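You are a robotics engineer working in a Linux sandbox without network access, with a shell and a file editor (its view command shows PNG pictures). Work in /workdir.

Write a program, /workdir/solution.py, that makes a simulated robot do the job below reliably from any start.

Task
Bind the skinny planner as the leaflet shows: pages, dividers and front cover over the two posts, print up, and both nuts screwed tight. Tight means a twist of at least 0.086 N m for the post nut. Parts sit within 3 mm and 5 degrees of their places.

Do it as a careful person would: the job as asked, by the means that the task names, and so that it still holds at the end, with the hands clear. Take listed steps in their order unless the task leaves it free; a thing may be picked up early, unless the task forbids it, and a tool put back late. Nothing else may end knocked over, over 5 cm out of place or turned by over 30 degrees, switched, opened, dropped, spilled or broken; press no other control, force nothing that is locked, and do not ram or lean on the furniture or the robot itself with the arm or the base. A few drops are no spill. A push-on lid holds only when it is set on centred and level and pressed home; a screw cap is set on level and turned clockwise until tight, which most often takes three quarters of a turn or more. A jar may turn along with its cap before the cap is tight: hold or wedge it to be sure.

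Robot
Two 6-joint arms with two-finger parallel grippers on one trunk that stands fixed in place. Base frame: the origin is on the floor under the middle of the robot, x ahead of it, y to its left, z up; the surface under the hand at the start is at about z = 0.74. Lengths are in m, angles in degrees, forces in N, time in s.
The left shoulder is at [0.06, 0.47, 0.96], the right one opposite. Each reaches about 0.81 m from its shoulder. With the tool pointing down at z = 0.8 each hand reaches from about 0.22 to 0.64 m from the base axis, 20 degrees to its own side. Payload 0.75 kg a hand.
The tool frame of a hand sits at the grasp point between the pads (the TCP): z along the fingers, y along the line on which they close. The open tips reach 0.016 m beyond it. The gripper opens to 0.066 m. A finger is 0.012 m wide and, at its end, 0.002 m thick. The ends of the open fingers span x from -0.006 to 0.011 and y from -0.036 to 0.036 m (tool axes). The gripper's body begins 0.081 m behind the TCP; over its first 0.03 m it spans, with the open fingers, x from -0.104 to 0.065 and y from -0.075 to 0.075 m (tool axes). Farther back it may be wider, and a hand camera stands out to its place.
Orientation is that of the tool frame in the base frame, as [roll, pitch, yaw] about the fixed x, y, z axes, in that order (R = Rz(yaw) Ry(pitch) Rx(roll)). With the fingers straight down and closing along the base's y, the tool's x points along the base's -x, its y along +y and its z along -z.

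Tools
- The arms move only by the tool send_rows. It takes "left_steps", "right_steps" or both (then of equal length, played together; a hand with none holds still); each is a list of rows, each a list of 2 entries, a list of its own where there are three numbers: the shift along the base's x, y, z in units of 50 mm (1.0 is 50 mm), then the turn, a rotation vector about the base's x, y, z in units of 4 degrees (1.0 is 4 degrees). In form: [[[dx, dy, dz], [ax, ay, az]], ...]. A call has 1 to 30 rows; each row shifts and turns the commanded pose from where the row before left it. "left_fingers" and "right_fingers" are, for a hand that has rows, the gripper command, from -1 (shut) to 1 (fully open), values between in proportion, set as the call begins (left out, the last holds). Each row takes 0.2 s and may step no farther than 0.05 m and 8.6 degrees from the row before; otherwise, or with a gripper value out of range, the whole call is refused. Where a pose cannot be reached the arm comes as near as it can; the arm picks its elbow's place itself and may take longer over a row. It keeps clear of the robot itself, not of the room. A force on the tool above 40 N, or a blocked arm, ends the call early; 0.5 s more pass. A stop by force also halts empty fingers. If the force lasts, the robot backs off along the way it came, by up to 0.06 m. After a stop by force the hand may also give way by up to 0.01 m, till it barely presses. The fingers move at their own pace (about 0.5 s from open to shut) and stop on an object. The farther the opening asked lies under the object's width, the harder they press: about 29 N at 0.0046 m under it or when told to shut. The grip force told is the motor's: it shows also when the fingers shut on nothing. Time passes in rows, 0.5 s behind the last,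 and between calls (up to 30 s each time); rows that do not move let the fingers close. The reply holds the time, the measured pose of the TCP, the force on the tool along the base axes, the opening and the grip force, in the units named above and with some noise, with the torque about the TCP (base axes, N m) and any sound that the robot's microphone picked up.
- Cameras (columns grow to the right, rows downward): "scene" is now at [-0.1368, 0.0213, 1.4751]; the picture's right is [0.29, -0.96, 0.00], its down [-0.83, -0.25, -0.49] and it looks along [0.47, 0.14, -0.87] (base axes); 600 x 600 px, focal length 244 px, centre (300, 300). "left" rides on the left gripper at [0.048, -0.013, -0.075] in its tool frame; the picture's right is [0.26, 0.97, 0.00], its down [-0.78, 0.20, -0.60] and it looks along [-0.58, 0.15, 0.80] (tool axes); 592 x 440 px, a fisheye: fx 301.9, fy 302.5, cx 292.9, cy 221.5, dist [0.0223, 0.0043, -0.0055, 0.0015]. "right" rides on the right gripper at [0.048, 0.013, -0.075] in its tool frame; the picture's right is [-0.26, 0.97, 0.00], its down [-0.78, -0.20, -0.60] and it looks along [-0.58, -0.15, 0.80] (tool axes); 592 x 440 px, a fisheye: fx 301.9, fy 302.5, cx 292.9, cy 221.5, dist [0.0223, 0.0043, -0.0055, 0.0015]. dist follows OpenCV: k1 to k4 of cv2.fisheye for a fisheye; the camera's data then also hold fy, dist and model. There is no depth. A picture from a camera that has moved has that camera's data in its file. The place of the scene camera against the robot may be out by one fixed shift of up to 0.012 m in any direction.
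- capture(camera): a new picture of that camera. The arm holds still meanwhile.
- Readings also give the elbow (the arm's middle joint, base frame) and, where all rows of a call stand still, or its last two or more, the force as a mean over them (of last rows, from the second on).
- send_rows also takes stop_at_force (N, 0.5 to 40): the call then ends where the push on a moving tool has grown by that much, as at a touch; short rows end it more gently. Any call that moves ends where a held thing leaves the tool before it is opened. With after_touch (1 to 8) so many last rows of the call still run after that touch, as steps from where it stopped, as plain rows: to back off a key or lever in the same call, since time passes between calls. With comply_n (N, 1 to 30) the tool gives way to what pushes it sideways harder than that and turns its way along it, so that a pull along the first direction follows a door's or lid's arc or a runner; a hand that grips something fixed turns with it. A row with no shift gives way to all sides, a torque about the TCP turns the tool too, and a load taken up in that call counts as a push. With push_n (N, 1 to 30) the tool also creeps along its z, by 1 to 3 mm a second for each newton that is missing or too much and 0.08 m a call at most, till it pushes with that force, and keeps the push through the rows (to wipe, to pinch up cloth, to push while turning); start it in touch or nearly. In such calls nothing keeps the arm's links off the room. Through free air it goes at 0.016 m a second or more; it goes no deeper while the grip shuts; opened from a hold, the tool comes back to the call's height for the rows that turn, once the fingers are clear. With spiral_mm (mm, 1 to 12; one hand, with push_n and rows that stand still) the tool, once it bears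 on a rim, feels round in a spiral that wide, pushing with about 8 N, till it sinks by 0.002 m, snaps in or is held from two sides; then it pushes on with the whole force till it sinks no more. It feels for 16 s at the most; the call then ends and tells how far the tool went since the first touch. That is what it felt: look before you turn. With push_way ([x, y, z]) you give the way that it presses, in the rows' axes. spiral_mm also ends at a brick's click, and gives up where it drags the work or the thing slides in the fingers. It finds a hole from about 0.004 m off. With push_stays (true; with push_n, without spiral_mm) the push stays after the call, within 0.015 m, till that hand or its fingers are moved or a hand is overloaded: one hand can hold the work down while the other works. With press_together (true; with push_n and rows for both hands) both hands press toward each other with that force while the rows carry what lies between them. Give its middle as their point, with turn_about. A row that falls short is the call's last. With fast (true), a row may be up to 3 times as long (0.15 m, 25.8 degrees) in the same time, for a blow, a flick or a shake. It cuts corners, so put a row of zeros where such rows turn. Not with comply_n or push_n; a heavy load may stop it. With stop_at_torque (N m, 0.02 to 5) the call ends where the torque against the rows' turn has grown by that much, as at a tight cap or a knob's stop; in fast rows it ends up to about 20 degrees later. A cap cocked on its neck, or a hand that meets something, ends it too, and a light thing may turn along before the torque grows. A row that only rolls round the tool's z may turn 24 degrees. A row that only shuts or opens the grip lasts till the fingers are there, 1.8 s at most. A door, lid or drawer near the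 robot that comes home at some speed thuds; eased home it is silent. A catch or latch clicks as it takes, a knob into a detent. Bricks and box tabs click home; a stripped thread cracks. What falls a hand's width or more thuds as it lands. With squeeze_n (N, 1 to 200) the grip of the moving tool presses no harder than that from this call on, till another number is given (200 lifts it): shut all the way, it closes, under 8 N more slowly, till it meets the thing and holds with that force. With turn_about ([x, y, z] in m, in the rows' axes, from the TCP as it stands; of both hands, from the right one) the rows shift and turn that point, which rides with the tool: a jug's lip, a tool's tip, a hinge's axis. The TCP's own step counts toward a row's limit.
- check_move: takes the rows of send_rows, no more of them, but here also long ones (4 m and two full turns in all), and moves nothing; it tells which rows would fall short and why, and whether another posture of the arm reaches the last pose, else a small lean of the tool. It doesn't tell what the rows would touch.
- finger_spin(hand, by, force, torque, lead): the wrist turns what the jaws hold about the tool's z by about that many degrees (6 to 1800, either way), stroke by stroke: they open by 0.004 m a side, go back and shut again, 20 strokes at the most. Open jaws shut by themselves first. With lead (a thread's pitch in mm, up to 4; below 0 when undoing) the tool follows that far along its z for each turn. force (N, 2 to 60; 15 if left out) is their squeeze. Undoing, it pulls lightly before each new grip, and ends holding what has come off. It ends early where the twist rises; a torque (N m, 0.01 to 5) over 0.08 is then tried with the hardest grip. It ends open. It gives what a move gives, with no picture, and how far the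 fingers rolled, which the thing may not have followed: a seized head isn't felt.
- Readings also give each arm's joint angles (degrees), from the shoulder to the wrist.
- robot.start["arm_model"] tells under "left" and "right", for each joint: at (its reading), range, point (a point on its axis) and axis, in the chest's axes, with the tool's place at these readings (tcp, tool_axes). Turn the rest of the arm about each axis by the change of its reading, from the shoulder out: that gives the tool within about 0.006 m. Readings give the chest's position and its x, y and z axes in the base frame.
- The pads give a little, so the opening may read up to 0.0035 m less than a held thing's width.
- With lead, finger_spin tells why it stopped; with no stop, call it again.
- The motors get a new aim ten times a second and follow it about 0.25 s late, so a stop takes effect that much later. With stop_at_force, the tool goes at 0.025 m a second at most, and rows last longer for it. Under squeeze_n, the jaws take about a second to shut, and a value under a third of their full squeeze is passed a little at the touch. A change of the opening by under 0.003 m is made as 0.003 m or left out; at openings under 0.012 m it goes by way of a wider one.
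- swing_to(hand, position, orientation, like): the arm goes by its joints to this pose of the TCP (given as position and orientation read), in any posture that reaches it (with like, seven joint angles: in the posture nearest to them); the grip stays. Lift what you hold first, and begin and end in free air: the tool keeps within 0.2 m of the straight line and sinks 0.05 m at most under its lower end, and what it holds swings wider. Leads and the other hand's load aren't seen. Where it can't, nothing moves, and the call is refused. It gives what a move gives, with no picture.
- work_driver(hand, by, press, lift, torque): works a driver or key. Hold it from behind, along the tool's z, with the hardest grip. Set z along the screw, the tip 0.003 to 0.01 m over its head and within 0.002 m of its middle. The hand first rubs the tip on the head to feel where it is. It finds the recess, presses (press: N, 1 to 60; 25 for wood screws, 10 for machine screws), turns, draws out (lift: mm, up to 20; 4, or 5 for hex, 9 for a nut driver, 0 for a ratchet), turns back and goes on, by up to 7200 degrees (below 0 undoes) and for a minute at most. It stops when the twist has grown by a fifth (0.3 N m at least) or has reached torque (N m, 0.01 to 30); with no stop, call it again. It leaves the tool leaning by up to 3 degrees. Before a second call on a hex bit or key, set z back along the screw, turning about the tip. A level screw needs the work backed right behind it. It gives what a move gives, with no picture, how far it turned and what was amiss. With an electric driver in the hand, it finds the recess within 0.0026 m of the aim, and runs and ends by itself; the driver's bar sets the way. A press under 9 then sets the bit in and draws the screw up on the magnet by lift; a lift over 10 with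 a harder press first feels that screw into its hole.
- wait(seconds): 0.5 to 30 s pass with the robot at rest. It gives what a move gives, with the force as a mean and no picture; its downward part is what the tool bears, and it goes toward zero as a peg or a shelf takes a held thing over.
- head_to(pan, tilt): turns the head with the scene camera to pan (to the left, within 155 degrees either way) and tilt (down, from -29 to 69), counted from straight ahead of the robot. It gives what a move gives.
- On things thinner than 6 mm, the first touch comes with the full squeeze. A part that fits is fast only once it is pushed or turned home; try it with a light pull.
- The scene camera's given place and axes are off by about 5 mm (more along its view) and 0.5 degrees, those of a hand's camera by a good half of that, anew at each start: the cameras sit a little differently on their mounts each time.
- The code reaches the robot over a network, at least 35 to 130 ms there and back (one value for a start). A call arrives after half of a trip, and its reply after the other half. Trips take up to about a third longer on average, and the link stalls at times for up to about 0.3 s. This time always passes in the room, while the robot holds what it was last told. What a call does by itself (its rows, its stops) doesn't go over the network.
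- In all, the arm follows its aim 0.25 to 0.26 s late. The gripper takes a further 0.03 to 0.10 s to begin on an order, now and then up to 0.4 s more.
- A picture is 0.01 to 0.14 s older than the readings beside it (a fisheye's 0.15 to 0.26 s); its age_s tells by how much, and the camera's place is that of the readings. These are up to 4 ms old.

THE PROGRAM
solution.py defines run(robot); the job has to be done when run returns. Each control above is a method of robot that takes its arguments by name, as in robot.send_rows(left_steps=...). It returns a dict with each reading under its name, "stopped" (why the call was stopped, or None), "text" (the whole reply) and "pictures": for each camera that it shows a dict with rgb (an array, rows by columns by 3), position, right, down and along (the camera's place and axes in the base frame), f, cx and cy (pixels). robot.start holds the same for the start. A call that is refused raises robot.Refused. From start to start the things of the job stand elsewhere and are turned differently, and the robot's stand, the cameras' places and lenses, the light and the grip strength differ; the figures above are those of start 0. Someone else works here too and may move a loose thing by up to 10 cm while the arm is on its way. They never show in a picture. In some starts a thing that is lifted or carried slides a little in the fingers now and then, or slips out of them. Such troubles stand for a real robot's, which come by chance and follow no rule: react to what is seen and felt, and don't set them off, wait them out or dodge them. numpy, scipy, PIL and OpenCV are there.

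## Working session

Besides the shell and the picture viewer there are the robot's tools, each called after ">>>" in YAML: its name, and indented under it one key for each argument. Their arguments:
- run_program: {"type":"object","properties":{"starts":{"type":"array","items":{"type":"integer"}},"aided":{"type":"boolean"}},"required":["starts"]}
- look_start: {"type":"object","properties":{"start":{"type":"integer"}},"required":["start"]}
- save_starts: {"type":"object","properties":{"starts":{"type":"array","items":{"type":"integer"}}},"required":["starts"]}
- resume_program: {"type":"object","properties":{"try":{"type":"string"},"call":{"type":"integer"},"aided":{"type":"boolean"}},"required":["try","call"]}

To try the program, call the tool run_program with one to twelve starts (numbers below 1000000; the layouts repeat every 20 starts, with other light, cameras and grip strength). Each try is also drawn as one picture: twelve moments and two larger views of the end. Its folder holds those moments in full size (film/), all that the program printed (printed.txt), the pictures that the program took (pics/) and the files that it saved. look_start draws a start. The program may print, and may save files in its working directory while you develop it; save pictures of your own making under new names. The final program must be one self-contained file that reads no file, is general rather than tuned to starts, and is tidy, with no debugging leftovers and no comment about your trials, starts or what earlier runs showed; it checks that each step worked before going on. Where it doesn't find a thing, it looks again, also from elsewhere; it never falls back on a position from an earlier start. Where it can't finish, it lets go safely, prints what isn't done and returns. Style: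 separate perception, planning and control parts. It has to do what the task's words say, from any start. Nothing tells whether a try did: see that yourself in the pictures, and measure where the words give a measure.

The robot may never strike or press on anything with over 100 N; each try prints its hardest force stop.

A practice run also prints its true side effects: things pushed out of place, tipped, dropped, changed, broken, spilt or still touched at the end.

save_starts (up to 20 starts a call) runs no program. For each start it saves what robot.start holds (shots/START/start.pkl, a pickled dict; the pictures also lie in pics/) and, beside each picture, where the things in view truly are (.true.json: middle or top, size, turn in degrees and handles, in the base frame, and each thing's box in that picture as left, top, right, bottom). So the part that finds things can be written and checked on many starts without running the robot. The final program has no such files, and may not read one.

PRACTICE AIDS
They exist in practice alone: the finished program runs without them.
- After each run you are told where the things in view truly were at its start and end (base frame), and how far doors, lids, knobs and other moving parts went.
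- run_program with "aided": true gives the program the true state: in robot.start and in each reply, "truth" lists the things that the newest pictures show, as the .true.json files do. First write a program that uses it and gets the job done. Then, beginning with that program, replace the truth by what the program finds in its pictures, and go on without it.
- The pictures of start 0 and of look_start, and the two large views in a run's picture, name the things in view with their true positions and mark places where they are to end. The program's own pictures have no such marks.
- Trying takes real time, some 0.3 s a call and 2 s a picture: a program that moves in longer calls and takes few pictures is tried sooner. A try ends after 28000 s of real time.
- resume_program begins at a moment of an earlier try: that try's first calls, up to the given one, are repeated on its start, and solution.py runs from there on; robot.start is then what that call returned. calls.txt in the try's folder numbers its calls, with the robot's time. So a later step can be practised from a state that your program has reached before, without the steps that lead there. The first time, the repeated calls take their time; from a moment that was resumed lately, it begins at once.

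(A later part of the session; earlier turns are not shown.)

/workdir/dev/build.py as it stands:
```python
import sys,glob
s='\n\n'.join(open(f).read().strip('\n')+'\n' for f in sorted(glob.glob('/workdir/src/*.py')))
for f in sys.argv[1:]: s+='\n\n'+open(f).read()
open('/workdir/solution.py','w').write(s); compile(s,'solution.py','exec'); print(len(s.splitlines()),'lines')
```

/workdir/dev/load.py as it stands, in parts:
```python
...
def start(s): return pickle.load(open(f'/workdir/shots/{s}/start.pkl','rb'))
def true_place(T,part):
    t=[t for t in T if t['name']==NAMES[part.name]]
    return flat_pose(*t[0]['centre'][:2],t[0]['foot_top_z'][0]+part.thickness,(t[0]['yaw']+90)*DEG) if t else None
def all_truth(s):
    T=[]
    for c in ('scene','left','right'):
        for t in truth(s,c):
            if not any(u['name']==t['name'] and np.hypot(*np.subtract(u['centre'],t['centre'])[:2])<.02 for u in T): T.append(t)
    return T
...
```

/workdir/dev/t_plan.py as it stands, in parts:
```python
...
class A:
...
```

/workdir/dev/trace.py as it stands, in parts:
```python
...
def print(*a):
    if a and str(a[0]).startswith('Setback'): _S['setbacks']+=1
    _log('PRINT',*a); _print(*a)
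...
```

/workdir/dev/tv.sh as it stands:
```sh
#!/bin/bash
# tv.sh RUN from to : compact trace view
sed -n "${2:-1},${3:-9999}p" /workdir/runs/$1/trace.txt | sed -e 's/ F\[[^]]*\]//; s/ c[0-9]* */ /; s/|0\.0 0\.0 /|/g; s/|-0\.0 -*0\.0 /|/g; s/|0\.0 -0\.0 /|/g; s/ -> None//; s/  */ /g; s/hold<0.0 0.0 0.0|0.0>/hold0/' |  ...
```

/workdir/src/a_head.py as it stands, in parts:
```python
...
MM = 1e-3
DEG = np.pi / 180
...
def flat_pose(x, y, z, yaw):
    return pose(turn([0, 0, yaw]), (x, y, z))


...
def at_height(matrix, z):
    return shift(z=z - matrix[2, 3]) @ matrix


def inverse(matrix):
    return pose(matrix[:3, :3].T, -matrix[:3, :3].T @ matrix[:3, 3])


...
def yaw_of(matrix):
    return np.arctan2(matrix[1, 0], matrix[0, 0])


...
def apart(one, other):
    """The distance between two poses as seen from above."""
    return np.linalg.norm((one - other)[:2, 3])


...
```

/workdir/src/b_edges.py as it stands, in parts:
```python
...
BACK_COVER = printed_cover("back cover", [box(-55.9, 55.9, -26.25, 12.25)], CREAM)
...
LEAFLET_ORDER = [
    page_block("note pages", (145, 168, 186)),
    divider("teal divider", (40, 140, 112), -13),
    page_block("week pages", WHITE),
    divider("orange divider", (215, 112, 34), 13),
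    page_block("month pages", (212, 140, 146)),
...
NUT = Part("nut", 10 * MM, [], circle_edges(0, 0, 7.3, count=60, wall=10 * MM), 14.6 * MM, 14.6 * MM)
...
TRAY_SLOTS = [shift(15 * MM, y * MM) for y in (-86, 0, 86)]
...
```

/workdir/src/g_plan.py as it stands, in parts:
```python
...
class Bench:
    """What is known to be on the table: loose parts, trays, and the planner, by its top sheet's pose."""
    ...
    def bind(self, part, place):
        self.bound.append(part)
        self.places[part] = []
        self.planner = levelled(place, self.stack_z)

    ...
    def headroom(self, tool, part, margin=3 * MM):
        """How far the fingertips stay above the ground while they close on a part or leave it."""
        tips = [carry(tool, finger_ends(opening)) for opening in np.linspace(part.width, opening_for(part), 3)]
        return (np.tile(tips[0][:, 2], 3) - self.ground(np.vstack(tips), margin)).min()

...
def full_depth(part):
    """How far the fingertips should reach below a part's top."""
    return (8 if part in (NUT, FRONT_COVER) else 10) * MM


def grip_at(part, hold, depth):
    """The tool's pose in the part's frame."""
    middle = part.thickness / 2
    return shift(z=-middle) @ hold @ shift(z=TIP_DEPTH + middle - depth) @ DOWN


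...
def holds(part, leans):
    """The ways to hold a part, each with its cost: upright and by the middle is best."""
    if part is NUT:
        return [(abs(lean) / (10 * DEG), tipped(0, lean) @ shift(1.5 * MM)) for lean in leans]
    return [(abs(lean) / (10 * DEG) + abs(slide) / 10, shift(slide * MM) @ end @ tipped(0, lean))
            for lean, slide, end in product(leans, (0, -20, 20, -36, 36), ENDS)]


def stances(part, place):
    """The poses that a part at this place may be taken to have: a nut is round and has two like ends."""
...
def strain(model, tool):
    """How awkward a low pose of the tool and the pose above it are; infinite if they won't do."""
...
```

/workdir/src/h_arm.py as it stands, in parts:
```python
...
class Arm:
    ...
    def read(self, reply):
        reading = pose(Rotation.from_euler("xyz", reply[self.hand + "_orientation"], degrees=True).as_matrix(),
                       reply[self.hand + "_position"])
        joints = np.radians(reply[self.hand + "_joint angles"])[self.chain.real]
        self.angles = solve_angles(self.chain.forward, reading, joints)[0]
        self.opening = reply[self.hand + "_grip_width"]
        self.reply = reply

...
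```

```bash
cd /workdir && (timeout 500 python dev/t_plan.py 0 1 2 3 4 5 6 7 8 9 > /tmp/p1.txt & timeout 500 python dev/t_plan.py 10 11 12 13 14 15 16 17 18 19 > /tmp/p2.txt; wait); cat /tmp/p1.txt /tmp/p2.txt | awk -F'|' '{print $1,"|",$8,"|",$9}'
```

```text
 0  |  l3.0  |  l0.3 11s
 1  |  l0.3  |  l0.2 12s
 2  |  l0.2  |  l0.2 10s
 3  |  l0.3  |  r2.8@-93,94,0 l0.2 22s
 4  |  l0.2  |  r2.7@-15,160,0 l0.2 21s
 5  |  l0.2  |  l1.4 25s
 6  |  l0.2  |  l0.2 13s
 7  |  l0.3  |  l0.2 11s
 8  |  l0.3  |  l0.2 8s
 9  |  l0.3  |  l0.2 8s
10  |  l0.3  |  r2.8@-35,179,0 l0.2 65s
11  |  l0.3  |  r2.8@-68,182,0 l0.2 18s
12  |  l0.3  |  r2.7@-69,85,0 l0.2 21s
13  |  l0.3  |  r2.7@-73,82,0 l0.2 20s
14  |  l0.3  |  r2.8@-53,159,0 l0.2 18s
15  |  l0.3  |  l0.4 10s
16  |  l0.3  |  l0.2 9s
17  |  l0.3  |  r2.8@-82,171,0 l0.2 39s
18  |  l1.4  |  l0.2 0s
19  |  l0.3  |  r2.7@-73,72,0 l0.2 25s
```

```bash
cd /workdir && cat > /tmp/t1.py <<'E'
exec(open('/workdir/dev/t_plan.py').read().split('for s in map')[0])
for s in (0,5,18):
    st=start(s); T=all_truth(s); L,R=A(st,'left'),A(st,'right'); b=Bench()
    for p in LEAFLET_ORDER: b.places[p]=[true_place(T,p)]
    b.planner=true_place(T,BACK_COVER)
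    b.trays=[at_height(b.places[p][0]@inverse(TRAY_SLOTS[1]),.75) for p in (LEAFLET_ORDER[0],LEAFLET_ORDER[5])]
    b.places[NUT]=sorted([flat_pose(*t['centre'][:2],.756,0) for t in T if 'nut' in t['name']],key=lambda p:-p[1,3])
    for p in LEAFLET_ORDER: b.bind(p,b.planner)
    for k in (0,1):
        P=b.places[NUT].pop(0); hold=holds(NUT,[0])[0][1]; g=grip_at(NUT,hold,full_depth(NUT))
        print(s,k,np.round(P[:2,3]*1e3),[np.round((inverse(t)@P)[:2,3]*1e3) for t in b.trays if apart(t,P)<.2],' '.join('%d:%.1f%s'%(yaw_of(x)/DEG,strain(L.model,x@g),'c' if b.headroom(x@g,NUT,14*MM)<0 else '') for x in stances(NUT,P)))
E
python /tmp/t1.py
```

```text
0 0 [227. 422.] [array([-80., -96.])] 0:0.0c 29:infc 59:infc 89:inf 119:infc 150:infc 180:0.3c -149:infc -120:inf -90:inf -59:infc -30:infc
0 1 [241. -46.] [array([-89.,  -0.])] 0:0.1 29:0.2 59:inf 89:inf 119:inf 150:0.2 180:0.2 -149:0.1 -120:inf -90:inf -59:inf -30:0.1
5 0 [335. 489.] [array([-90.,   0.])] 0:0.0 29:0.0 59:0.1 89:0.1 119:0.2 150:0.3 180:inf -149:0.3 -120:0.2 -90:0.2 -59:0.1 -30:0.1
5 1 [324. -57.] [array([-89.,  -1.])] 0:1.4 29:1.3 59:1.2 89:1.2 119:inf 150:1.2 180:1.2 -149:1.3 -120:1.4 -90:1.5 -59:1.5 -30:1.4
18 0 [251. 413.] [array([ -68., -117.])] 0:0.0c 29:0.1c 59:0.1c 89:0.2c 119:0.2c 150:0.5c 180:0.3c -149:0.2c -120:0.2c -90:0.1c -59:0.1c -30:0.0c
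18 1 [248.  33.] [array([-79.,  12.])] 0:0.1 29:0.2 59:0.2 89:0.3 119:inf 150:0.2 180:0.2 -149:0.1 -120:0.1 -90:0.0 -59:0.0 -30:0.1
```

```bash
cd /workdir && python dev/build.py dev/trace.py
```

```text
2384 lines
```

>>> run_program:
  starts: [600,601,602,603,604,605,606,607,608,609,610,611]
  aided: true

```text
start 600: the program ran to its end; ended at 1878 s after 1266 calls; force stops 0; side effects: none; picture: runs/028_start600/film.png
truly, at the start (base frame, m): back cover middle [0.342, 0.254, 0.757], turned -20.0 degrees; note page block middle [0.325, 0.515, 0.76], turned -92.0 degrees; teal tab divider middle [0.344, -0.141, 0.759], turned -95.0 degrees; week page block middle [0.322, 0.429, 0.76], turned -92.0 degrees; orange tab divider middle [0.358, 0.031, 0.759], turned -95.0 degrees; month page block middle [0.327, 0.601, 0.76], turned -92.0 degrees; striped front cover middle [0.345, -0.055, 0.759], turned -95.0 degrees; post nut middle [0.227, 0.422, 0.751], turned -62.0 degrees; post nut middle [0.241, -0.046, 0.751], turned 85.0 degrees; cover tray middle [0.33, -0.053, 0.749], turned -95.0 degrees; planner leaflet middle [0.645, 0.236, 0.873], turned -100.0 degrees
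truly, at the end (base frame, m): back cover middle [0.367, 0.305, 0.757], turned -172.0 degrees; teal tab divider middle [0.368, 0.301, 0.749], turned -173.0 degrees; orange tab divider middle [0.368, 0.301, 0.757], turned -173.0 degrees; striped front cover middle [0.367, 0.307, 0.765], turned -173.0 degrees; post nut middle [0.38, 0.344, 0.772], turned -11.0 degrees; post nut middle [0.391, 0.272, 0.772], turned -150.0 degrees; page tray middle [0.31, 0.515, 0.749], turned -92.0 degrees; folded teal t-shirt middle [0.53, -0.405, 0.771], turned -89.0 degrees; folded teal t-shirt middle [0.54, -0.401, 0.75], turned -91.0 degrees; cover tray middle [0.331, -0.055, 0.749], turned -94.0 degrees; planner leaflet middle [0.645, 0.236, 0.873], turned -100.0 degrees
Setback: the teal divider sits askew between the fingers.
The planner is bound and both nuts are tight.

start 601: the program ran to its end; ended at 2130 s after 1252 calls; force stops 0; side effects: none; picture: runs/028_start601/film.png
truly, at the start (base frame, m): back cover middle [0.439, 0.24, 0.757], turned 125.0 degrees; note page block middle [0.387, 0.571, 0.76], turned -97.0 degrees; teal tab divider middle [0.385, -0.123, 0.759], turned -87.0 degrees; week page block middle [0.377, 0.486, 0.76], turned -97.0 degrees; orange tab divider middle [0.376, 0.049, 0.759], turned -87.0 degrees; month page block middle [0.398, 0.657, 0.76], turned -97.0 degrees; striped front cover middle [0.375, -0.037, 0.759], turned -87.0 degrees; post nut middle [0.286, 0.523, 0.751], turned -22.0 degrees; post nut middle [0.287, -0.033, 0.751], turned 138.0 degrees; cover tray middle [0.36, -0.038, 0.749], turned -87.0 degrees
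truly, at the end (base frame, m): back cover middle [0.46, 0.242, 0.757], turned 44.0 degrees; note page block middle [0.459, 0.241, 0.745], turned 44.0 degrees; teal tab divider middle [0.455, 0.245, 0.749], turned 44.0 degrees; week page block middle [0.459, 0.241, 0.753], turned 44.0 degrees; orange tab divider middle [0.456, 0.245, 0.757], turned 44.0 degrees; month page block middle [0.459, 0.241, 0.761], turned 44.0 degrees; striped front cover middle [0.459, 0.241, 0.765], turned 44.0 degrees; post nut middle [0.471, 0.203, 0.772], turned 129.0 degrees; post nut middle [0.421, 0.255, 0.772], turned 17.0 degrees; page tray middle [0.372, 0.573, 0.749], turned -97.0 degrees; folded teal t-shirt middle [0.58, -0.355, 0.771], turned -89.0 degrees; folded teal t-shirt middle [0.59, -0.351, 0.75], turned -91.0 degrees; planner leaflet middle [0.686, 0.274, 0.873], turned -82.0 degrees; cover tray middle [0.362, -0.048, 0.749], turned -86.0 degrees
Setback: the front cover doesn't lie flat on the planner.
Setback: the fingers didn't close on the front cover.
Setback: the fingers didn't close on the nut.
Setback: the fingers didn't get down round the nut.
The planner is bound and both nuts are tight.

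start 602: the program ran to its end; ended at 1711 s after 1076 calls; force stops 0; side effects: none; picture: runs/028_start602/film.png
truly, at the start (base frame, m): back cover middle [0.419, 0.195, 0.757], turned -165.0 degrees; note page block middle [0.326, 0.487, 0.76], turned -88.0 degrees; teal tab divider middle [0.361, -0.145, 0.759], turned -93.0 degrees; week page block middle [0.329, 0.401, 0.76], turned -88.0 degrees; orange tab divider middle [0.371, 0.026, 0.759], turned -93.0 degrees; month page block middle [0.323, 0.573, 0.76], turned -88.0 degrees; striped front cover middle [0.36, -0.059, 0.759], turned -93.0 degrees; post nut middle [0.241, 0.453, 0.751], turned 52.0 degrees; post nut middle [0.255, -0.053, 0.751], turned 87.0 degrees; cover tray middle [0.345, -0.058, 0.749], turned -93.0 degrees; planner leaflet middle [0.634, 0.226, 0.873], turned -85.0 degrees; folded teal t-shirt middle [0.53, -0.405, 0.771], turned -89.0 degrees; folded teal t-shirt middle [0.54, -0.401, 0.75], turned -91.0 degrees
truly, at the end (base frame, m): back cover middle [0.368, 0.268, 0.757], turned 75.0 degrees; teal tab divider middle [0.362, 0.269, 0.749], turned 75.0 degrees; week page block middle [0.369, 0.267, 0.753], turned 75.0 degrees; orange tab divider middle [0.363, 0.269, 0.757], turned 75.0 degrees; month page block middle [0.369, 0.267, 0.761], turned 75.0 degrees; striped front cover middle [0.369, 0.267, 0.765], turned 75.0 degrees; post nut middle [0.398, 0.241, 0.772], turned 151.0 degrees; post nut middle [0.329, 0.26, 0.772], turned -124.0 degrees; page tray middle [0.311, 0.486, 0.749], turned -88.0 degrees; folded teal t-shirt middle [0.53, -0.405, 0.771], turned -89.0 degrees; folded teal t-shirt middle [0.54, -0.401, 0.75],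 turned -91.0 degrees; planner leaflet middle [0.634, 0.226, 0.873], turned -85.0 degrees; cover tray middle [0.345, -0.058, 0.749], turned -93.0 degrees
The planner is bound and both nuts are tight.

start 603: the program ran to its end; ended at 1718 s after 1163 calls; force stops 0; side effects: none; picture: runs/028_start603/film.png
truly, at the start (base frame, m): back cover middle [0.391, 0.192, 0.757], turned -122.0 degrees; note page block middle [0.388, 0.49, 0.76], turned -91.0 degrees; teal tab divider middle [0.412, -0.163, 0.759], turned -82.0 degrees; week page block middle [0.387, 0.404, 0.76], turned -91.0 degrees; orange tab divider middle [0.389, 0.008, 0.759], turned -82.0 degrees; month page block middle [0.39, 0.576, 0.76], turned -91.0 degrees; striped front cover middle [0.395, -0.078, 0.759], turned -82.0 degrees; post nut middle [0.294, 0.419, 0.751], turned 158.0 degrees; post nut middle [0.291, -0.093, 0.751], turned 98.0 degrees; cover tray middle [0.38, -0.08, 0.749], turned -82.0 degrees; folded teal t-shirt middle [0.58, -0.455, 0.771], turned -89.0 degrees; folded teal t-shirt middle [0.59, -0.451, 0.75], turned -91.0 degrees; planner leaflet middle [0.664, 0.165, 0.873], turned -86.0 degrees
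truly, at the end (base frame, m): back cover middle [0.351, 0.225, 0.757], turned 173.0 degrees; note page block middle [0.351, 0.225, 0.745], turned 171.0 degrees; teal tab divider middle [0.351, 0.22, 0.749], turned 171.0 degrees; week page block middle [0.351, 0.226, 0.753], turned 171.0 degrees; orange tab divider middle [0.351, 0.22, 0.757], turned 171.0 degrees; month page block middle [0.351, 0.225, 0.761], turned 171.0 degrees; striped front cover middle [0.351, 0.226, 0.765], turned 171.0 degrees; post nut middle [0.374, 0.258, 0.772], turned -45.0 degrees; post nut middle [0.365, 0.187, 0.772], turned -75.0 degrees; page tray middle [0.373, 0.49, 0.749], turned -91.0 degrees; folded teal t-shirt middle [0.58, -0.455, 0.771], turned -89.0 degrees; folded teal t-shirt middle [0.59, -0.451, 0.75], turned -91.0 degrees; cover tray middle [0.38, -0.08, 0.749], turned -82.0 degrees
The planner is bound and both nuts are tight.

start 604: the program ran to its end; ended at 2093 s after 1393 calls; force stops 0; side effects: none; picture: runs/028_start604/film.png
truly, at the start (base frame, m): back cover middle [0.448, 0.162, 0.757], turned -100.0 degrees; note page block middle [0.397, 0.43, 0.76], turned -88.0 degrees; teal tab divider middle [0.399, -0.21, 0.759], turned -83.0 degrees; week page block middle [0.399, 0.344, 0.76], turned -88.0 degrees; orange tab divider middle [0.379, -0.039, 0.759], turned -83.0 degrees; month page block middle [0.394, 0.516, 0.76], turned -88.0 degrees; striped front cover middle [0.384, -0.125, 0.759], turned -83.0 degrees; post nut middle [0.282, 0.386, 0.751], turned 23.0 degrees; post nut middle [0.279, -0.137, 0.751], turned 97.0 degrees; cover tray middle [0.369, -0.127, 0.749], turned -83.0 degrees; planner leaflet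 middle [0.677, 0.18, 0.873], turned -91.0 degrees; page tray middle [0.382, 0.429, 0.749], turned -88.0 degrees
truly, at the end (base frame, m): back cover middle [0.387, 0.048, 0.757], turned 90.0 degrees; note page block middle [0.388, 0.049, 0.745], turned 90.0 degrees; teal tab divider middle [0.383, 0.048, 0.749], turned 89.0 degrees; week page block middle [0.389, 0.048, 0.753], turned 89.0 degrees; orange tab divider middle [0.382, 0.049, 0.757], turned 90.0 degrees; month page block middle [0.388, 0.049, 0.761], turned 90.0 degrees; striped front cover middle [0.388, 0.049, 0.765], turned 90.0 degrees; post nut middle [0.423, 0.029, 0.772], turned 79.0 degrees; post nut middle [0.351, 0.03, 0.776], turned 103.0 degrees; page tray middle [0.382, 0.429, 0.749], turned -88.0 degrees; cover tray middle [0.369, -0.127, 0.749], turned -83.0 degrees; folded teal t-shirt middle [0.58, -0.455, 0.771], turned -89.0 degrees; folded teal t-shirt middle [0.59, -0.451, 0.75], turned -91.0 degrees
Setback: the left arm fell short (stopped in row 5 (left hand): the held thing left the tool; the commanded pose is now the measured one).
Setback: the nut didn't go onto its post.
Setback: the nut can't be found or reached.
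Setback: the nut can't be found or reached.
Setback: the nut can't be found or reached.
Setback: the nut can't be found or reached.
Setback: the nut can't be found or reached.
Setback: the nut can't be found or reached.
Setback: the nut can't be found or reached.
Setback: the nut can't be found or reached.
Setback: the nut can't be found or reached.
Not done: nut 2 not tight.

start 605: the program ran to its end; ended at 1737 s after 1157 calls; force stops 0; side effects: none; picture: runs/028_start605/film.png
truly, at the start (base frame, m): back cover middle [0.462, 0.265, 0.757], turned 32.0 degrees; note page block middle [0.44, 0.489, 0.76], turned -90.0 degrees; teal tab divider middle [0.426, -0.152, 0.759], turned -95.0 degrees; week page block middle [0.44, 0.403, 0.76], turned -90.0 degrees; orange tab divider middle [0.441, 0.02, 0.759], turned -95.0 degrees; month page block middle [0.44, 0.575, 0.76], turned -90.0 degrees; striped front cover middle [0.428, -0.065, 0.759], turned -95.0 degrees; post nut middle [0.335, 0.489, 0.751], turned 90.0 degrees; post nut middle [0.324, -0.057, 0.751], turned 85.0 degrees; cover tray middle [0.413, -0.064, 0.749], turned -95.0 degrees; page tray middle [0.425, 0.489, 0.749], turned -90.0 degrees; planner leaflet middle [0.734, 0.23, 0.873], turned -87.0 degrees
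truly, at the end (base frame, m): back cover middle [0.431, 0.331, 0.757], turned -110.0 degrees; teal tab divider middle [0.436, 0.328, 0.749], turned -111.0 degrees; orange tab divider middle [0.437, 0.329, 0.757], turned -111.0 degrees; striped front cover middle [0.432, 0.331, 0.765], turned -111.0 degrees; post nut middle [0.403, 0.36, 0.772], turned 152.0 degrees; post nut middle [0.471, 0.335, 0.772], turned 69.0 degrees; page tray middle [0.427, 0.507, 0.749], turned -91.0 degrees; folded teal t-shirt middle [0.63, -0.405, 0.771], turned -89.0 degrees; folded teal t-shirt middle [0.64, -0.401, 0.75], turned -91.0 degrees; cover tray middle [0.413, -0.064, 0.749], turned -95.0 degrees
The planner is bound and both nuts are tight.

start 606: the program ran to its end; ended at 1621 s after 1098 calls; force stops 0; side effects: none; picture: runs/028_start606/film.png
truly, at the start (base frame, m): back cover middle [0.334, 0.305, 0.757], turned -89.0 degrees; note page block middle [0.352, 0.599, 0.76], turned -82.0 degrees; teal tab divider middle [0.36, -0.104, 0.759], turned -88.0 degrees; week page block middle [0.363, 0.514, 0.76], turned -82.0 degrees; orange tab divider middle [0.355, 0.068, 0.759], turned -88.0 degrees; month page block middle [0.34, 0.684, 0.76], turned -82.0 degrees; striped front cover middle [0.352, -0.018, 0.759], turned -88.0 degrees; post nut middle [0.249, 0.57, 0.751], turned -76.0 degrees; post nut middle [0.264, -0.038, 0.751], turned 110.0 degrees; cover tray middle [0.337, -0.018, 0.749], turned -88.0 degrees; planner leaflet middle [0.643, 0.262, 0.873], turned -83.0 degrees; page tray middle [0.337, 0.597, 0.749], turned -82.0 degrees
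truly, at the end (base frame, m): back cover middle [0.347, 0.314, 0.757], turned 141.0 degrees; note page block middle [0.348, 0.315, 0.745], turned 141.0 degrees; teal tab divider middle [0.344, 0.31, 0.749], turned 141.0 degrees; week page block middle [0.348, 0.315, 0.753], turned 140.0 degrees; orange tab divider middle [0.344, 0.31, 0.757], turned 140.0 degrees; month page block middle [0.347, 0.315, 0.761], turned 140.0 degrees; striped front cover middle [0.348, 0.315, 0.765], turned 140.0 degrees; post nut middle [0.384, 0.331, 0.772], turned -24.0 degrees; post nut middle [0.339, 0.274, 0.772], turned -142.0 degrees; page tray middle [0.337, 0.597, 0.749], turned -82.0 degrees; folded teal t-shirt middle [0.53, -0.355, 0.771], turned -89.0 degrees; folded teal t-shirt middle [0.54, -0.351, 0.75], turned -91.0 degrees; planner leaflet middle [0.643, 0.262, 0.873], turned -83.0 degrees
The planner is bound and both nuts are tight.

start 607: the program ran to its end; ended at 1671 s after 1079 calls; force stops 0; side effects: none; picture: runs/028_start607/film.png
truly, at the start (base frame, m): back cover middle [0.446, 0.244, 0.757], turned -100.0 degrees; note page block middle [0.409, 0.51, 0.76], turned -87.0 degrees; teal tab divider middle [0.385, -0.057, 0.759], turned -95.0 degrees; week page block middle [0.413, 0.424, 0.76], turned -87.0 degrees; orange tab divider middle [0.401, 0.115, 0.759], turned -95.0 degrees; month page block middle [0.406, 0.596, 0.76], turned -87.0 degrees; striped front cover middle [0.388, 0.029, 0.759], turned -95.0 degrees; post nut middle [0.312, 0.419, 0.751], turned 38.0 degrees; post nut middle [0.283, 0.039, 0.751], turned 85.0 degrees; cover tray middle [0.373, 0.031, 0.749], turned -95.0 degrees; page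 tray middle [0.394, 0.509, 0.749], turned -87.0 degrees; planner leaflet middle [0.657, 0.283, 0.873], turned -89.0 degrees
truly, at the end (base frame, m): back cover middle [0.431, 0.281, 0.757], turned -164.0 degrees; note page block middle [0.431, 0.281, 0.745], turned -165.0 degrees; teal tab divider middle [0.432, 0.277, 0.749], turned -166.0 degrees; orange tab divider middle [0.432, 0.276, 0.757], turned -166.0 degrees; month page block middle [0.431, 0.282, 0.761], turned -166.0 degrees; striped front cover middle [0.431, 0.282, 0.765], turned -166.0 degrees; post nut middle [0.439, 0.32, 0.772], turned -137.0 degrees; post nut middle [0.458, 0.251, 0.772], turned -82.0 degrees; page tray middle [0.394, 0.509, 0.749], turned -87.0 degrees; folded teal t-shirt middle [0.58, -0.354, 0.771], turned -89.0 degrees; folded teal t-shirt middle [0.59, -0.35, 0.75], turned -91.0 degrees; planner leaflet middle [0.657, 0.283, 0.873], turned -89.0 degrees; cover tray middle [0.373, 0.031, 0.749], turned -95.0 degrees
Setback: the fingers didn't get down round the front cover.
The planner is bound and both nuts are tight.

start 608: the program ran to its end; ended at 1763 s after 1088 calls; force stops 0; side effects: none; picture: runs/028_start608/film.png
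truly, at the start (base frame, m): back cover middle [0.349, 0.26, 0.757], turned -73.0 degrees; note page block middle [0.353, 0.491, 0.76], turned -89.0 degrees; teal tab divider middle [0.349, -0.097, 0.759], turned -94.0 degrees; week page block middle [0.353, 0.405, 0.76], turned -89.0 degrees; orange tab divider middle [0.362, 0.074, 0.759], turned -94.0 degrees; month page block middle [0.352, 0.577, 0.76], turned -89.0 degrees; striped front cover middle [0.35, -0.011, 0.759], turned -94.0 degrees; post nut middle [0.252, 0.397, 0.751], turned -167.0 degrees; post nut middle [0.246, -0.003, 0.751], turned 86.0 degrees; planner leaflet middle [0.618, 0.239, 0.873], turned -91.0 degrees; cover tray middle [0.335, -0.01, 0.749], turned -94.0 degrees; page tray middle [0.338, 0.491, 0.749], turned -89.0 degrees
truly, at the end (base frame, m): back cover middle [0.319, 0.304, 0.757], turned -158.0 degrees; note page block middle [0.319, 0.304, 0.745], turned -159.0 degrees; teal tab divider middle [0.321, 0.299, 0.749], turned -159.0 degrees; orange tab divider middle [0.322, 0.299, 0.757], turned -158.0 degrees; month page block middle [0.319, 0.306, 0.761], turned -158.0 degrees; striped front cover middle [0.319, 0.306, 0.765], turned -158.0 degrees; post nut middle [0.323, 0.345, 0.772], turned 27.0 degrees; post nut middle [0.35, 0.278, 0.772], turned -106.0 degrees; page tray middle [0.337, 0.5, 0.749], turned -90.0 degrees; folded teal t-shirt middle [0.53, -0.404, 0.771], turned -89.0 degrees; folded teal t-shirt middle [0.54, -0.4, 0.75], turned -91.0 degrees; planner leaflet middle [0.618, 0.239, 0.873], turned -91.0 degrees
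The planner is bound and both nuts are tight.

start 609: the program ran to its end; ended at 1522 s after 997 calls; force stops 0; side effects: none; picture: runs/028_start609/film.png
truly, at the start (base frame, m): back cover middle [0.38, 0.185, 0.757], turned -117.0 degrees; note page block middle [0.391, 0.454, 0.76], turned -90.0 degrees; teal tab divider middle [0.41, -0.107, 0.759], turned -90.0 degrees; week page block middle [0.391, 0.368, 0.76], turned -90.0 degrees; orange tab divider middle [0.411, 0.065, 0.759], turned -90.0 degrees; month page block middle [0.391, 0.54, 0.76], turned -90.0 degrees; striped front cover middle [0.405, -0.021, 0.759], turned -90.0 degrees; post nut middle [0.271, 0.42, 0.751], turned -90.0 degrees; post nut middle [0.3, -0.02, 0.751], turned 90.0 degrees; cover tray middle [0.39, -0.021, 0.749], turned -90.0 degrees; planner leaflet middle [0.66, 0.222, 0.873], turned -85.0 degrees; page tray middle [0.376, 0.454, 0.749], turned -90.0 degrees
truly, at the end (base frame, m): back cover middle [0.372, 0.26, 0.757], turned 172.0 degrees; note page block middle [0.372, 0.261, 0.745], turned 171.0 degrees; teal tab divider middle [0.372, 0.255, 0.749], turned 172.0 degrees; week page block middle [0.372, 0.261, 0.753], turned 171.0 degrees; orange tab divider middle [0.371, 0.255, 0.757], turned 171.0 degrees; month page block middle [0.372, 0.26, 0.761], turned 171.0 degrees; striped front cover middle [0.372, 0.261, 0.765], turned 172.0 degrees; post nut middle [0.396, 0.293, 0.772], turned -5.0 degrees; post nut middle [0.386, 0.221, 0.772], turned -125.0 degrees; page tray middle [0.376, 0.454, 0.749], turned -90.0 degrees; folded teal t-shirt middle [0.58, -0.405, 0.771], turned -89.0 degrees; folded teal t-shirt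 middle [0.59, -0.401, 0.75], turned -91.0 degrees; planner leaflet middle [0.66, 0.222, 0.873], turned -85.0 degrees
The planner is bound and both nuts are tight.

start 610: the program ran to its end; ended at 1856 s after 1179 calls; force stops 0; side effects: none; picture: runs/028_start610/film.png
truly, at the start (base frame, m): back cover middle [0.379, 0.146, 0.757], turned 172.0 degrees; note page block middle [0.391, 0.451, 0.76], turned -82.0 degrees; teal tab divider middle [0.422, -0.257, 0.759], turned -83.0 degrees; week page block middle [0.404, 0.366, 0.76], turned -82.0 degrees; orange tab divider middle [0.402, -0.086, 0.759], turned -83.0 degrees; month page block middle [0.378, 0.536, 0.76], turned -82.0 degrees; striped front cover middle [0.406, -0.172, 0.759], turned -83.0 degrees; post nut middle [0.31, 0.418, 0.751], turned -95.0 degrees; post nut middle [0.302, -0.185, 0.751], turned 97.0 degrees; cover tray middle [0.391, -0.174, 0.749], turned -83.0 degrees; folded teal t-shirt middle [0.58, -0.505, 0.771], turned -89.0 degrees; folded teal t-shirt middle [0.59, -0.501, 0.75], turned -91.0 degrees; planner leaflet middle [0.7, 0.136, 0.873], turned -95.0 degrees
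truly, at the end (base frame, m): back cover middle [0.358, 0.242, 0.757], turned 88.0 degrees; note page block middle [0.358, 0.242, 0.745], turned 88.0 degrees; teal tab divider middle [0.351, 0.242, 0.749], turned 88.0 degrees; week page block middle [0.357, 0.242, 0.753], turned 89.0 degrees; orange tab divider middle [0.352, 0.242, 0.757], turned 89.0 degrees; month page block middle [0.358, 0.242, 0.761], turned 89.0 degrees; striped front cover middle [0.358, 0.242, 0.765], turned 89.0 degrees; post nut middle [0.393, 0.222, 0.772], turned 32.0 degrees; post nut middle [0.321, 0.225, 0.772], turned -50.0 degrees; page tray middle [0.376, 0.449, 0.749], turned -82.0 degrees; cover tray middle [0.391, -0.173, 0.749], turned -83.0 degrees; folded teal t-shirt middle [0.58, -0.505, 0.771], turned -89.0 degrees; folded teal t-shirt middle [0.59, -0.501, 0.75], turned -91.0 degrees
The planner is bound and both nuts are tight.

start 611: the program ran to its end; ended at 853 s after 643 calls; force stops 13, the hardest at 55 N; side effects: pl left is still touched; picture: runs/028_start611/film.png
truly, at the start (base frame, m): back cover middle [0.309, 0.19, 0.757], turned 97.0 degrees; note page block middle [0.362, 0.445, 0.76], turned -87.0 degrees; teal tab divider middle [0.34, -0.215, 0.759], turned -95.0 degrees; week page block middle [0.367, 0.359, 0.76], turned -87.0 degrees; orange tab divider middle [0.355, -0.044, 0.759], turned -95.0 degrees; month page block middle [0.358, 0.531, 0.76], turned -87.0 degrees; striped front cover middle [0.342, -0.129, 0.759], turned -95.0 degrees; post nut middle [0.278, 0.339, 0.751], turned -152.0 degrees; post nut middle [0.237, -0.12, 0.751], turned 85.0 degrees; cover tray middle [0.327, -0.128, 0.749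], turned -95.0 degrees; planner leaflet middle [0.645, 0.169, 0.873], turned -88.0 degrees; folded teal t-shirt middle [0.53, -0.455, 0.771], turned -89.0 degrees; folded teal t-shirt middle [0.54, -0.451, 0.75], turned -91.0 degrees; page tray middle [0.347, 0.444, 0.749], turned -87.0 degrees
truly, at the end (base frame, m): back cover middle [0.327, 0.19, 0.757], turned 95.0 degrees; note page block middle [0.327, 0.189, 0.745], turned 95.0 degrees; teal tab divider middle [0.323, 0.189, 0.749], turned 95.0 degrees; week page block middle [0.328, 0.19, 0.753], turned 95.0 degrees; orange tab divider middle [0.321, 0.189, 0.757], turned 95.0 degrees; month page block middle [0.328, 0.19, 0.761], turned 95.0 degrees; striped front cover middle [0.327, 0.19, 0.765], turned 95.0 degrees; post nut middle [0.309, 0.436, 0.751], turned -151.0 degrees; post nut middle [0.238, -0.118, 0.751], turned 85.0 degrees; page tray middle [0.352, 0.448, 0.749], turned -87.0 degrees; folded teal t-shirt middle [0.53, -0.455, 0.771], turned -89.0 degrees; folded teal t-shirt middle [0.54, -0.451, 0.75], turned -91.0 degrees; cover tray middle [0.327, -0.126, 0.749], turned -95.0 degrees; planner leaflet middle [0.645, 0.169, 0.873], turned -88.0 degrees
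 force on the tool passed its limit at 50 N (the readings are from after the stop); the commanded pose is now the measured one).
Setback: the left arm fell short (stopped in row 5 (left hand): the force on the tool passed its limit at 53 N (the readings are from after the stop); the commanded pose is now the measured one).
Setback: the left arm fell short (stopped in row 5 (left hand): the force on the tool passed its limit at 55 N (the readings are from after the stop); the commanded pose is now the measured one).
Setback: the left arm fell short (stopped in row 7 (left hand): the force on the tool passed its limit at 51 N (the readings are from after the stop); the commanded pose is now the measured one).
Setback: the left arm fell short (stopped in row 6 (left hand): the force on the tool passed its limit at 50 N (the readings are from after the stop); the commanded pose is now the measured one).
Setback: the left arm fell short (stopped in row 8 (left hand): the force on the tool passed its limit at 48 N (the readings are from after the stop); the commanded pose is now the measured one).
Setback: the left arm fell short (stopped in row 5 (left hand): the force on the tool passed its limit at 52 N (the readings are from after the stop); the commanded pose is now the measured one).
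Setback: the left arm fell short (stopped in row 6 (left hand): the force on the tool passed its limit at 52 N (the readings are from after the stop); the commanded pose is now the measured one).
Setback: the left arm fell short (stopped in row 9 (left hand): the force on the tool passed its limit at 47 N (the readings are from after the stop); the commanded pose is now the measured one).
Setback: the left arm fell short (stopped in row 7 (left hand): the force on the tool passed its limit at 48 N (the readings are from after the stop); the commanded pose is now the measured one).
Setback: the left arm fell short (stopped in row 5 (left hand): the force on the tool passed its limit at 55 N (the readings are from after the stop); the commanded pose is now the measured one).
Setback: the left arm fell short (stopped in row 6 (left hand): the force on the tool passed its limit at 48 N (the readings are from after the stop); the commanded pose is now the measured one).
Setback: the left arm fell short (stopped in row 5 (left hand): the force on the tool passed its limit at 49 N (the readings are from after the stop); the commanded pose is now the measured one).
ABORTED by dev cap
```

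```bash
cd /workdir; n=$(grep -n "passed its limit" runs/028_start611/trace.txt | head -1 | cut -d: -f1); dev/tv.sh 028_start611 $((n-22)) $((n+30)) 250
```

```text
 540.1 p92 = lower_and_let_go <303.3 189.8 767.0|-173.9> 0.0025 toolT<304.6 187.0 820.5|-0.0 0.4 6.2> w66.0 
 540.1 p93 TRUE strifron(306,191,765|186,t0)
 540.1 p94 = sight_sheet front cover <303.3 189.8 767.0|-173.9> -> fit 0.99 <302.8 190.5 766.7|0.1 0.1 -173.7> 
 540.1 p94 = sight_posts <302.8 190.5 774.7|-173.7> -> fit 0.68 <303.1 190.0 774.7|-173.4> 
 540.1 p94 = note_if_bound front cover <302.8 190.5 766.7|0.1 0.1 -173.7> -> True 
 540.1 p94 > fit_nut 0
 540.1 p94 > make_room 
 541.9 p95 = sight_stack front cover <302.8 190.5 767.0|-173.7> -> fit 1.00 <302.6 190.6 766.8|0.1 0.0 -173.7> 
 553.5 p96 TRUE backcove(327,190,757|185,t0) notepage(327,189,745|185,t0) tealtab(323,189,749|185,t0) weekpage(328,190,753|185,t0) orantab(321,189,757|185,t0) montpage(328,190,761|185,t0) strifron(327,190,765|185,t0)
 553.5 p96 = sight_stack front cover <323.5 190.6 767.0|-173.7> -> fit 1.00 <323.5 189.7 766.9|0.1 0.0 -174.5> 
 553.5 p96 > has_nut 0
 553.5 p96 = has_nut -> False 
 553.5 p96 = choose_leg nut <275.2 342.8 756.0|0.0> <361.1 174.8 785.0|90.4> [] False -> leg 0.3 left hold<1.5 0.0 0.0|0.0> <275.2 342.8 756.0|-90.0>-><361.1 174.8 785.0|90.4> last 
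 558.6 p97 TRUE postnut(304,433,751|-60,t0)
 558.6 p98 = sight_nuts <275.2 342.8 756.0|-90.0> 0.11 -> [] 
 558.6 p98 > overview <275.2 342.8 756.0|0.0>
 563.5 p99 = overview -> . 
 563.5 p99 = spot_tray [<344.8 446.5 750.0|3.1>, <344.8 446.5 750.0|-1.9>, <344.8 446.5 750.0|8.1>, <344.8 446.5 750.0|-6.9>, <344.8 446.5 750.0|13.1>] -> <344.9 445.4 750.0|3.1> 
 563.5 p99 = spot_nuts 0.756 [0.07524, 0.4752, 0.1428, 0.5428] -> [<299.6 433.2 756.0|0.0>, <263.6 171.6 756.0|0.0>, <369.2 170.4 756.0|0.0>, <294.8 162.0 756.0|0.0>] 
 567.0 p100 = sight_nuts <299.6 433.2 756.0|0.0> 0.11 -> [<300.6 433.9 755.9|0.0>] 
 567.0 p100 = choose_leg nut <300.6 433.9 756.0|0.0> <361.1 174.8 785.0|90.4> [] False -> leg 1.2 left hold<1.5 0.0 0.0|0.0> <300.6 433.9 756.0|0.0>-><361.1 174.8 785.0|90.4> last 
 569.1 p101 = sight_nuts <300.6 433.9 756.0|0.0> 0.11 -> [<299.8 433.8 758.0|0.0>] 
 578.8 p101 NOTE send_rows stopped in row 6 (left hand): the force on the tool passed its limit at 50 N (the readings are from after the stop); the commanded pose is now the measured one
 578.8 p101 ! pick Setback the left arm fell short (stopped in row 6 (left hand): the force on the tool passed its limit at 50 N (the readings are from after the stop); the commanded pose is now the measured one)
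 578.8 p101 ! fit_nut Setback the left arm fell short (stopped in row 6 (left hand): the force on the tool passed its limit at 50 N (the readings are from after the stop); the commanded pose is now the measured one)
 578.8 p101 PRINT Setback: the left arm fell short (stopped in row 6 (left hand): the force on the tool passed its limit at 50 N (the readings are from after the stop); the commanded pose is now the measured one).
 583.1 p101 > fit_nut 0
 583.1 p101 > make_room 
 583.1 p101 > has_nut 0
 583.1 p101 = has_nut -> False 
 583.1 p101 = choose_leg nut <300.5 434.0 756.0|0.0> <361.1 174.8 785.0|90.4> [] False -> leg 3.7 left hold<1.5 0.0 0.0|0.0> <300.5 434.0 756.0|0.0>-><275.0 60.0 750.0|-60.0> relay (6s cpu)
 590.5 p102 = sight_nuts <300.5 434.0 756.0|0.0> 0.11 -> [<300.7 434.1 755.6|0.0>] 
 600.1 p102 NOTE send_rows stopped in row 5 (left hand): the force on the tool passed its limit at 53 N (the readings are from after the stop); the commanded pose is now the measured one
 600.1 p102 ! pick Setback the left arm fell short (stopped in row 5 (left hand): the force on the tool passed its limit at 53 N (the readings are from after the stop); the commanded pose is now the measured one)
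 600.1 p102 ! fit_nut Setback the left arm fell short (stopped in row 5 (left hand): the force on the tool passed its limit at 53 N (the readings are from after the stop); the commanded pose is now the measured one)
 600.1 p102 PRINT Setback: the left arm fell short (stopped in row 5 (left hand): the force on the tool passed its limit at 53 N (the readings are from after the stop); the commanded pose is now the measured one).
 604.4 p102 > fit_nut 0
 604.4 p102 > make_room 
 604.4 p102 > has_nut 0
 604.4 p102 = has_nut -> False 
 604.4 p102 = choose_leg nut <300.5 434.1 756.0|0.0> <361.1 174.8 785.0|90.4> [] False -> leg 3.8 left hold<1.5 0.0 0.0|0.0> <300.5 434.1 756.0|0.0>-><305.0 60.0 750.0|-60.0> relay (6s cpu)
 612.3 p103 = sight_nuts <300.5 434.1 756.0|0.0> 0.11 -> [<300.2 434.4 757.2|0.0>] 
 621.9 p103 NOTE send_rows stopped in row 5 (left hand): the force on the tool passed its limit at 55 N (the readings are from after the stop); the commanded pose is now the measured one
 621.9 p103 ! pick Setback the left arm fell short (stopped in row 5 (left hand): the force on the tool passed its limit at 55 N (the readings are from after the stop); the commanded pose is now the measured one)
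 621.9 p103 ! fit_nut Setback the left arm fell short (stopped in row 5 (left hand): the force on the tool passed its limit at 55 N (the readings are from after the stop); the commanded pose is now the measured one)
 621.9 p103 PRINT Setback: the left arm fell short (stopped in row 5 (left hand): the force on the tool passed its limit at 55 N (the readings are from after the stop); the commanded pose is now the measured one).
 627.3 p103 > fit_nut 0
 627.3 p103 > make_room 
 627.3 p103 > has_nut 0
 627.3 p103 = has_nut -> False 
 627.3 p103 = choose_leg nut <300.6 434.5 756.0|0.0> <361.1 174.8 785.0|90.4> [] False -> leg 3.8 left hold<1.5 0.0 0.0|0.0> <300.6 434.5 756.0|0.0>-><275.0 30.0 750.0|-60.0> relay (6s cpu)
 635.9 p104 = sight_nuts <300.6 434.5 756.0|0.0> 0.11 -> [<300.6 434.3 755.6|0.0>] 
 643.0 p104 NOTE send_rows stopped in row 7 (left hand): the force on the tool passed its limit at 51 N (the readings are from after the stop); the commanded pose is now the measured one
```

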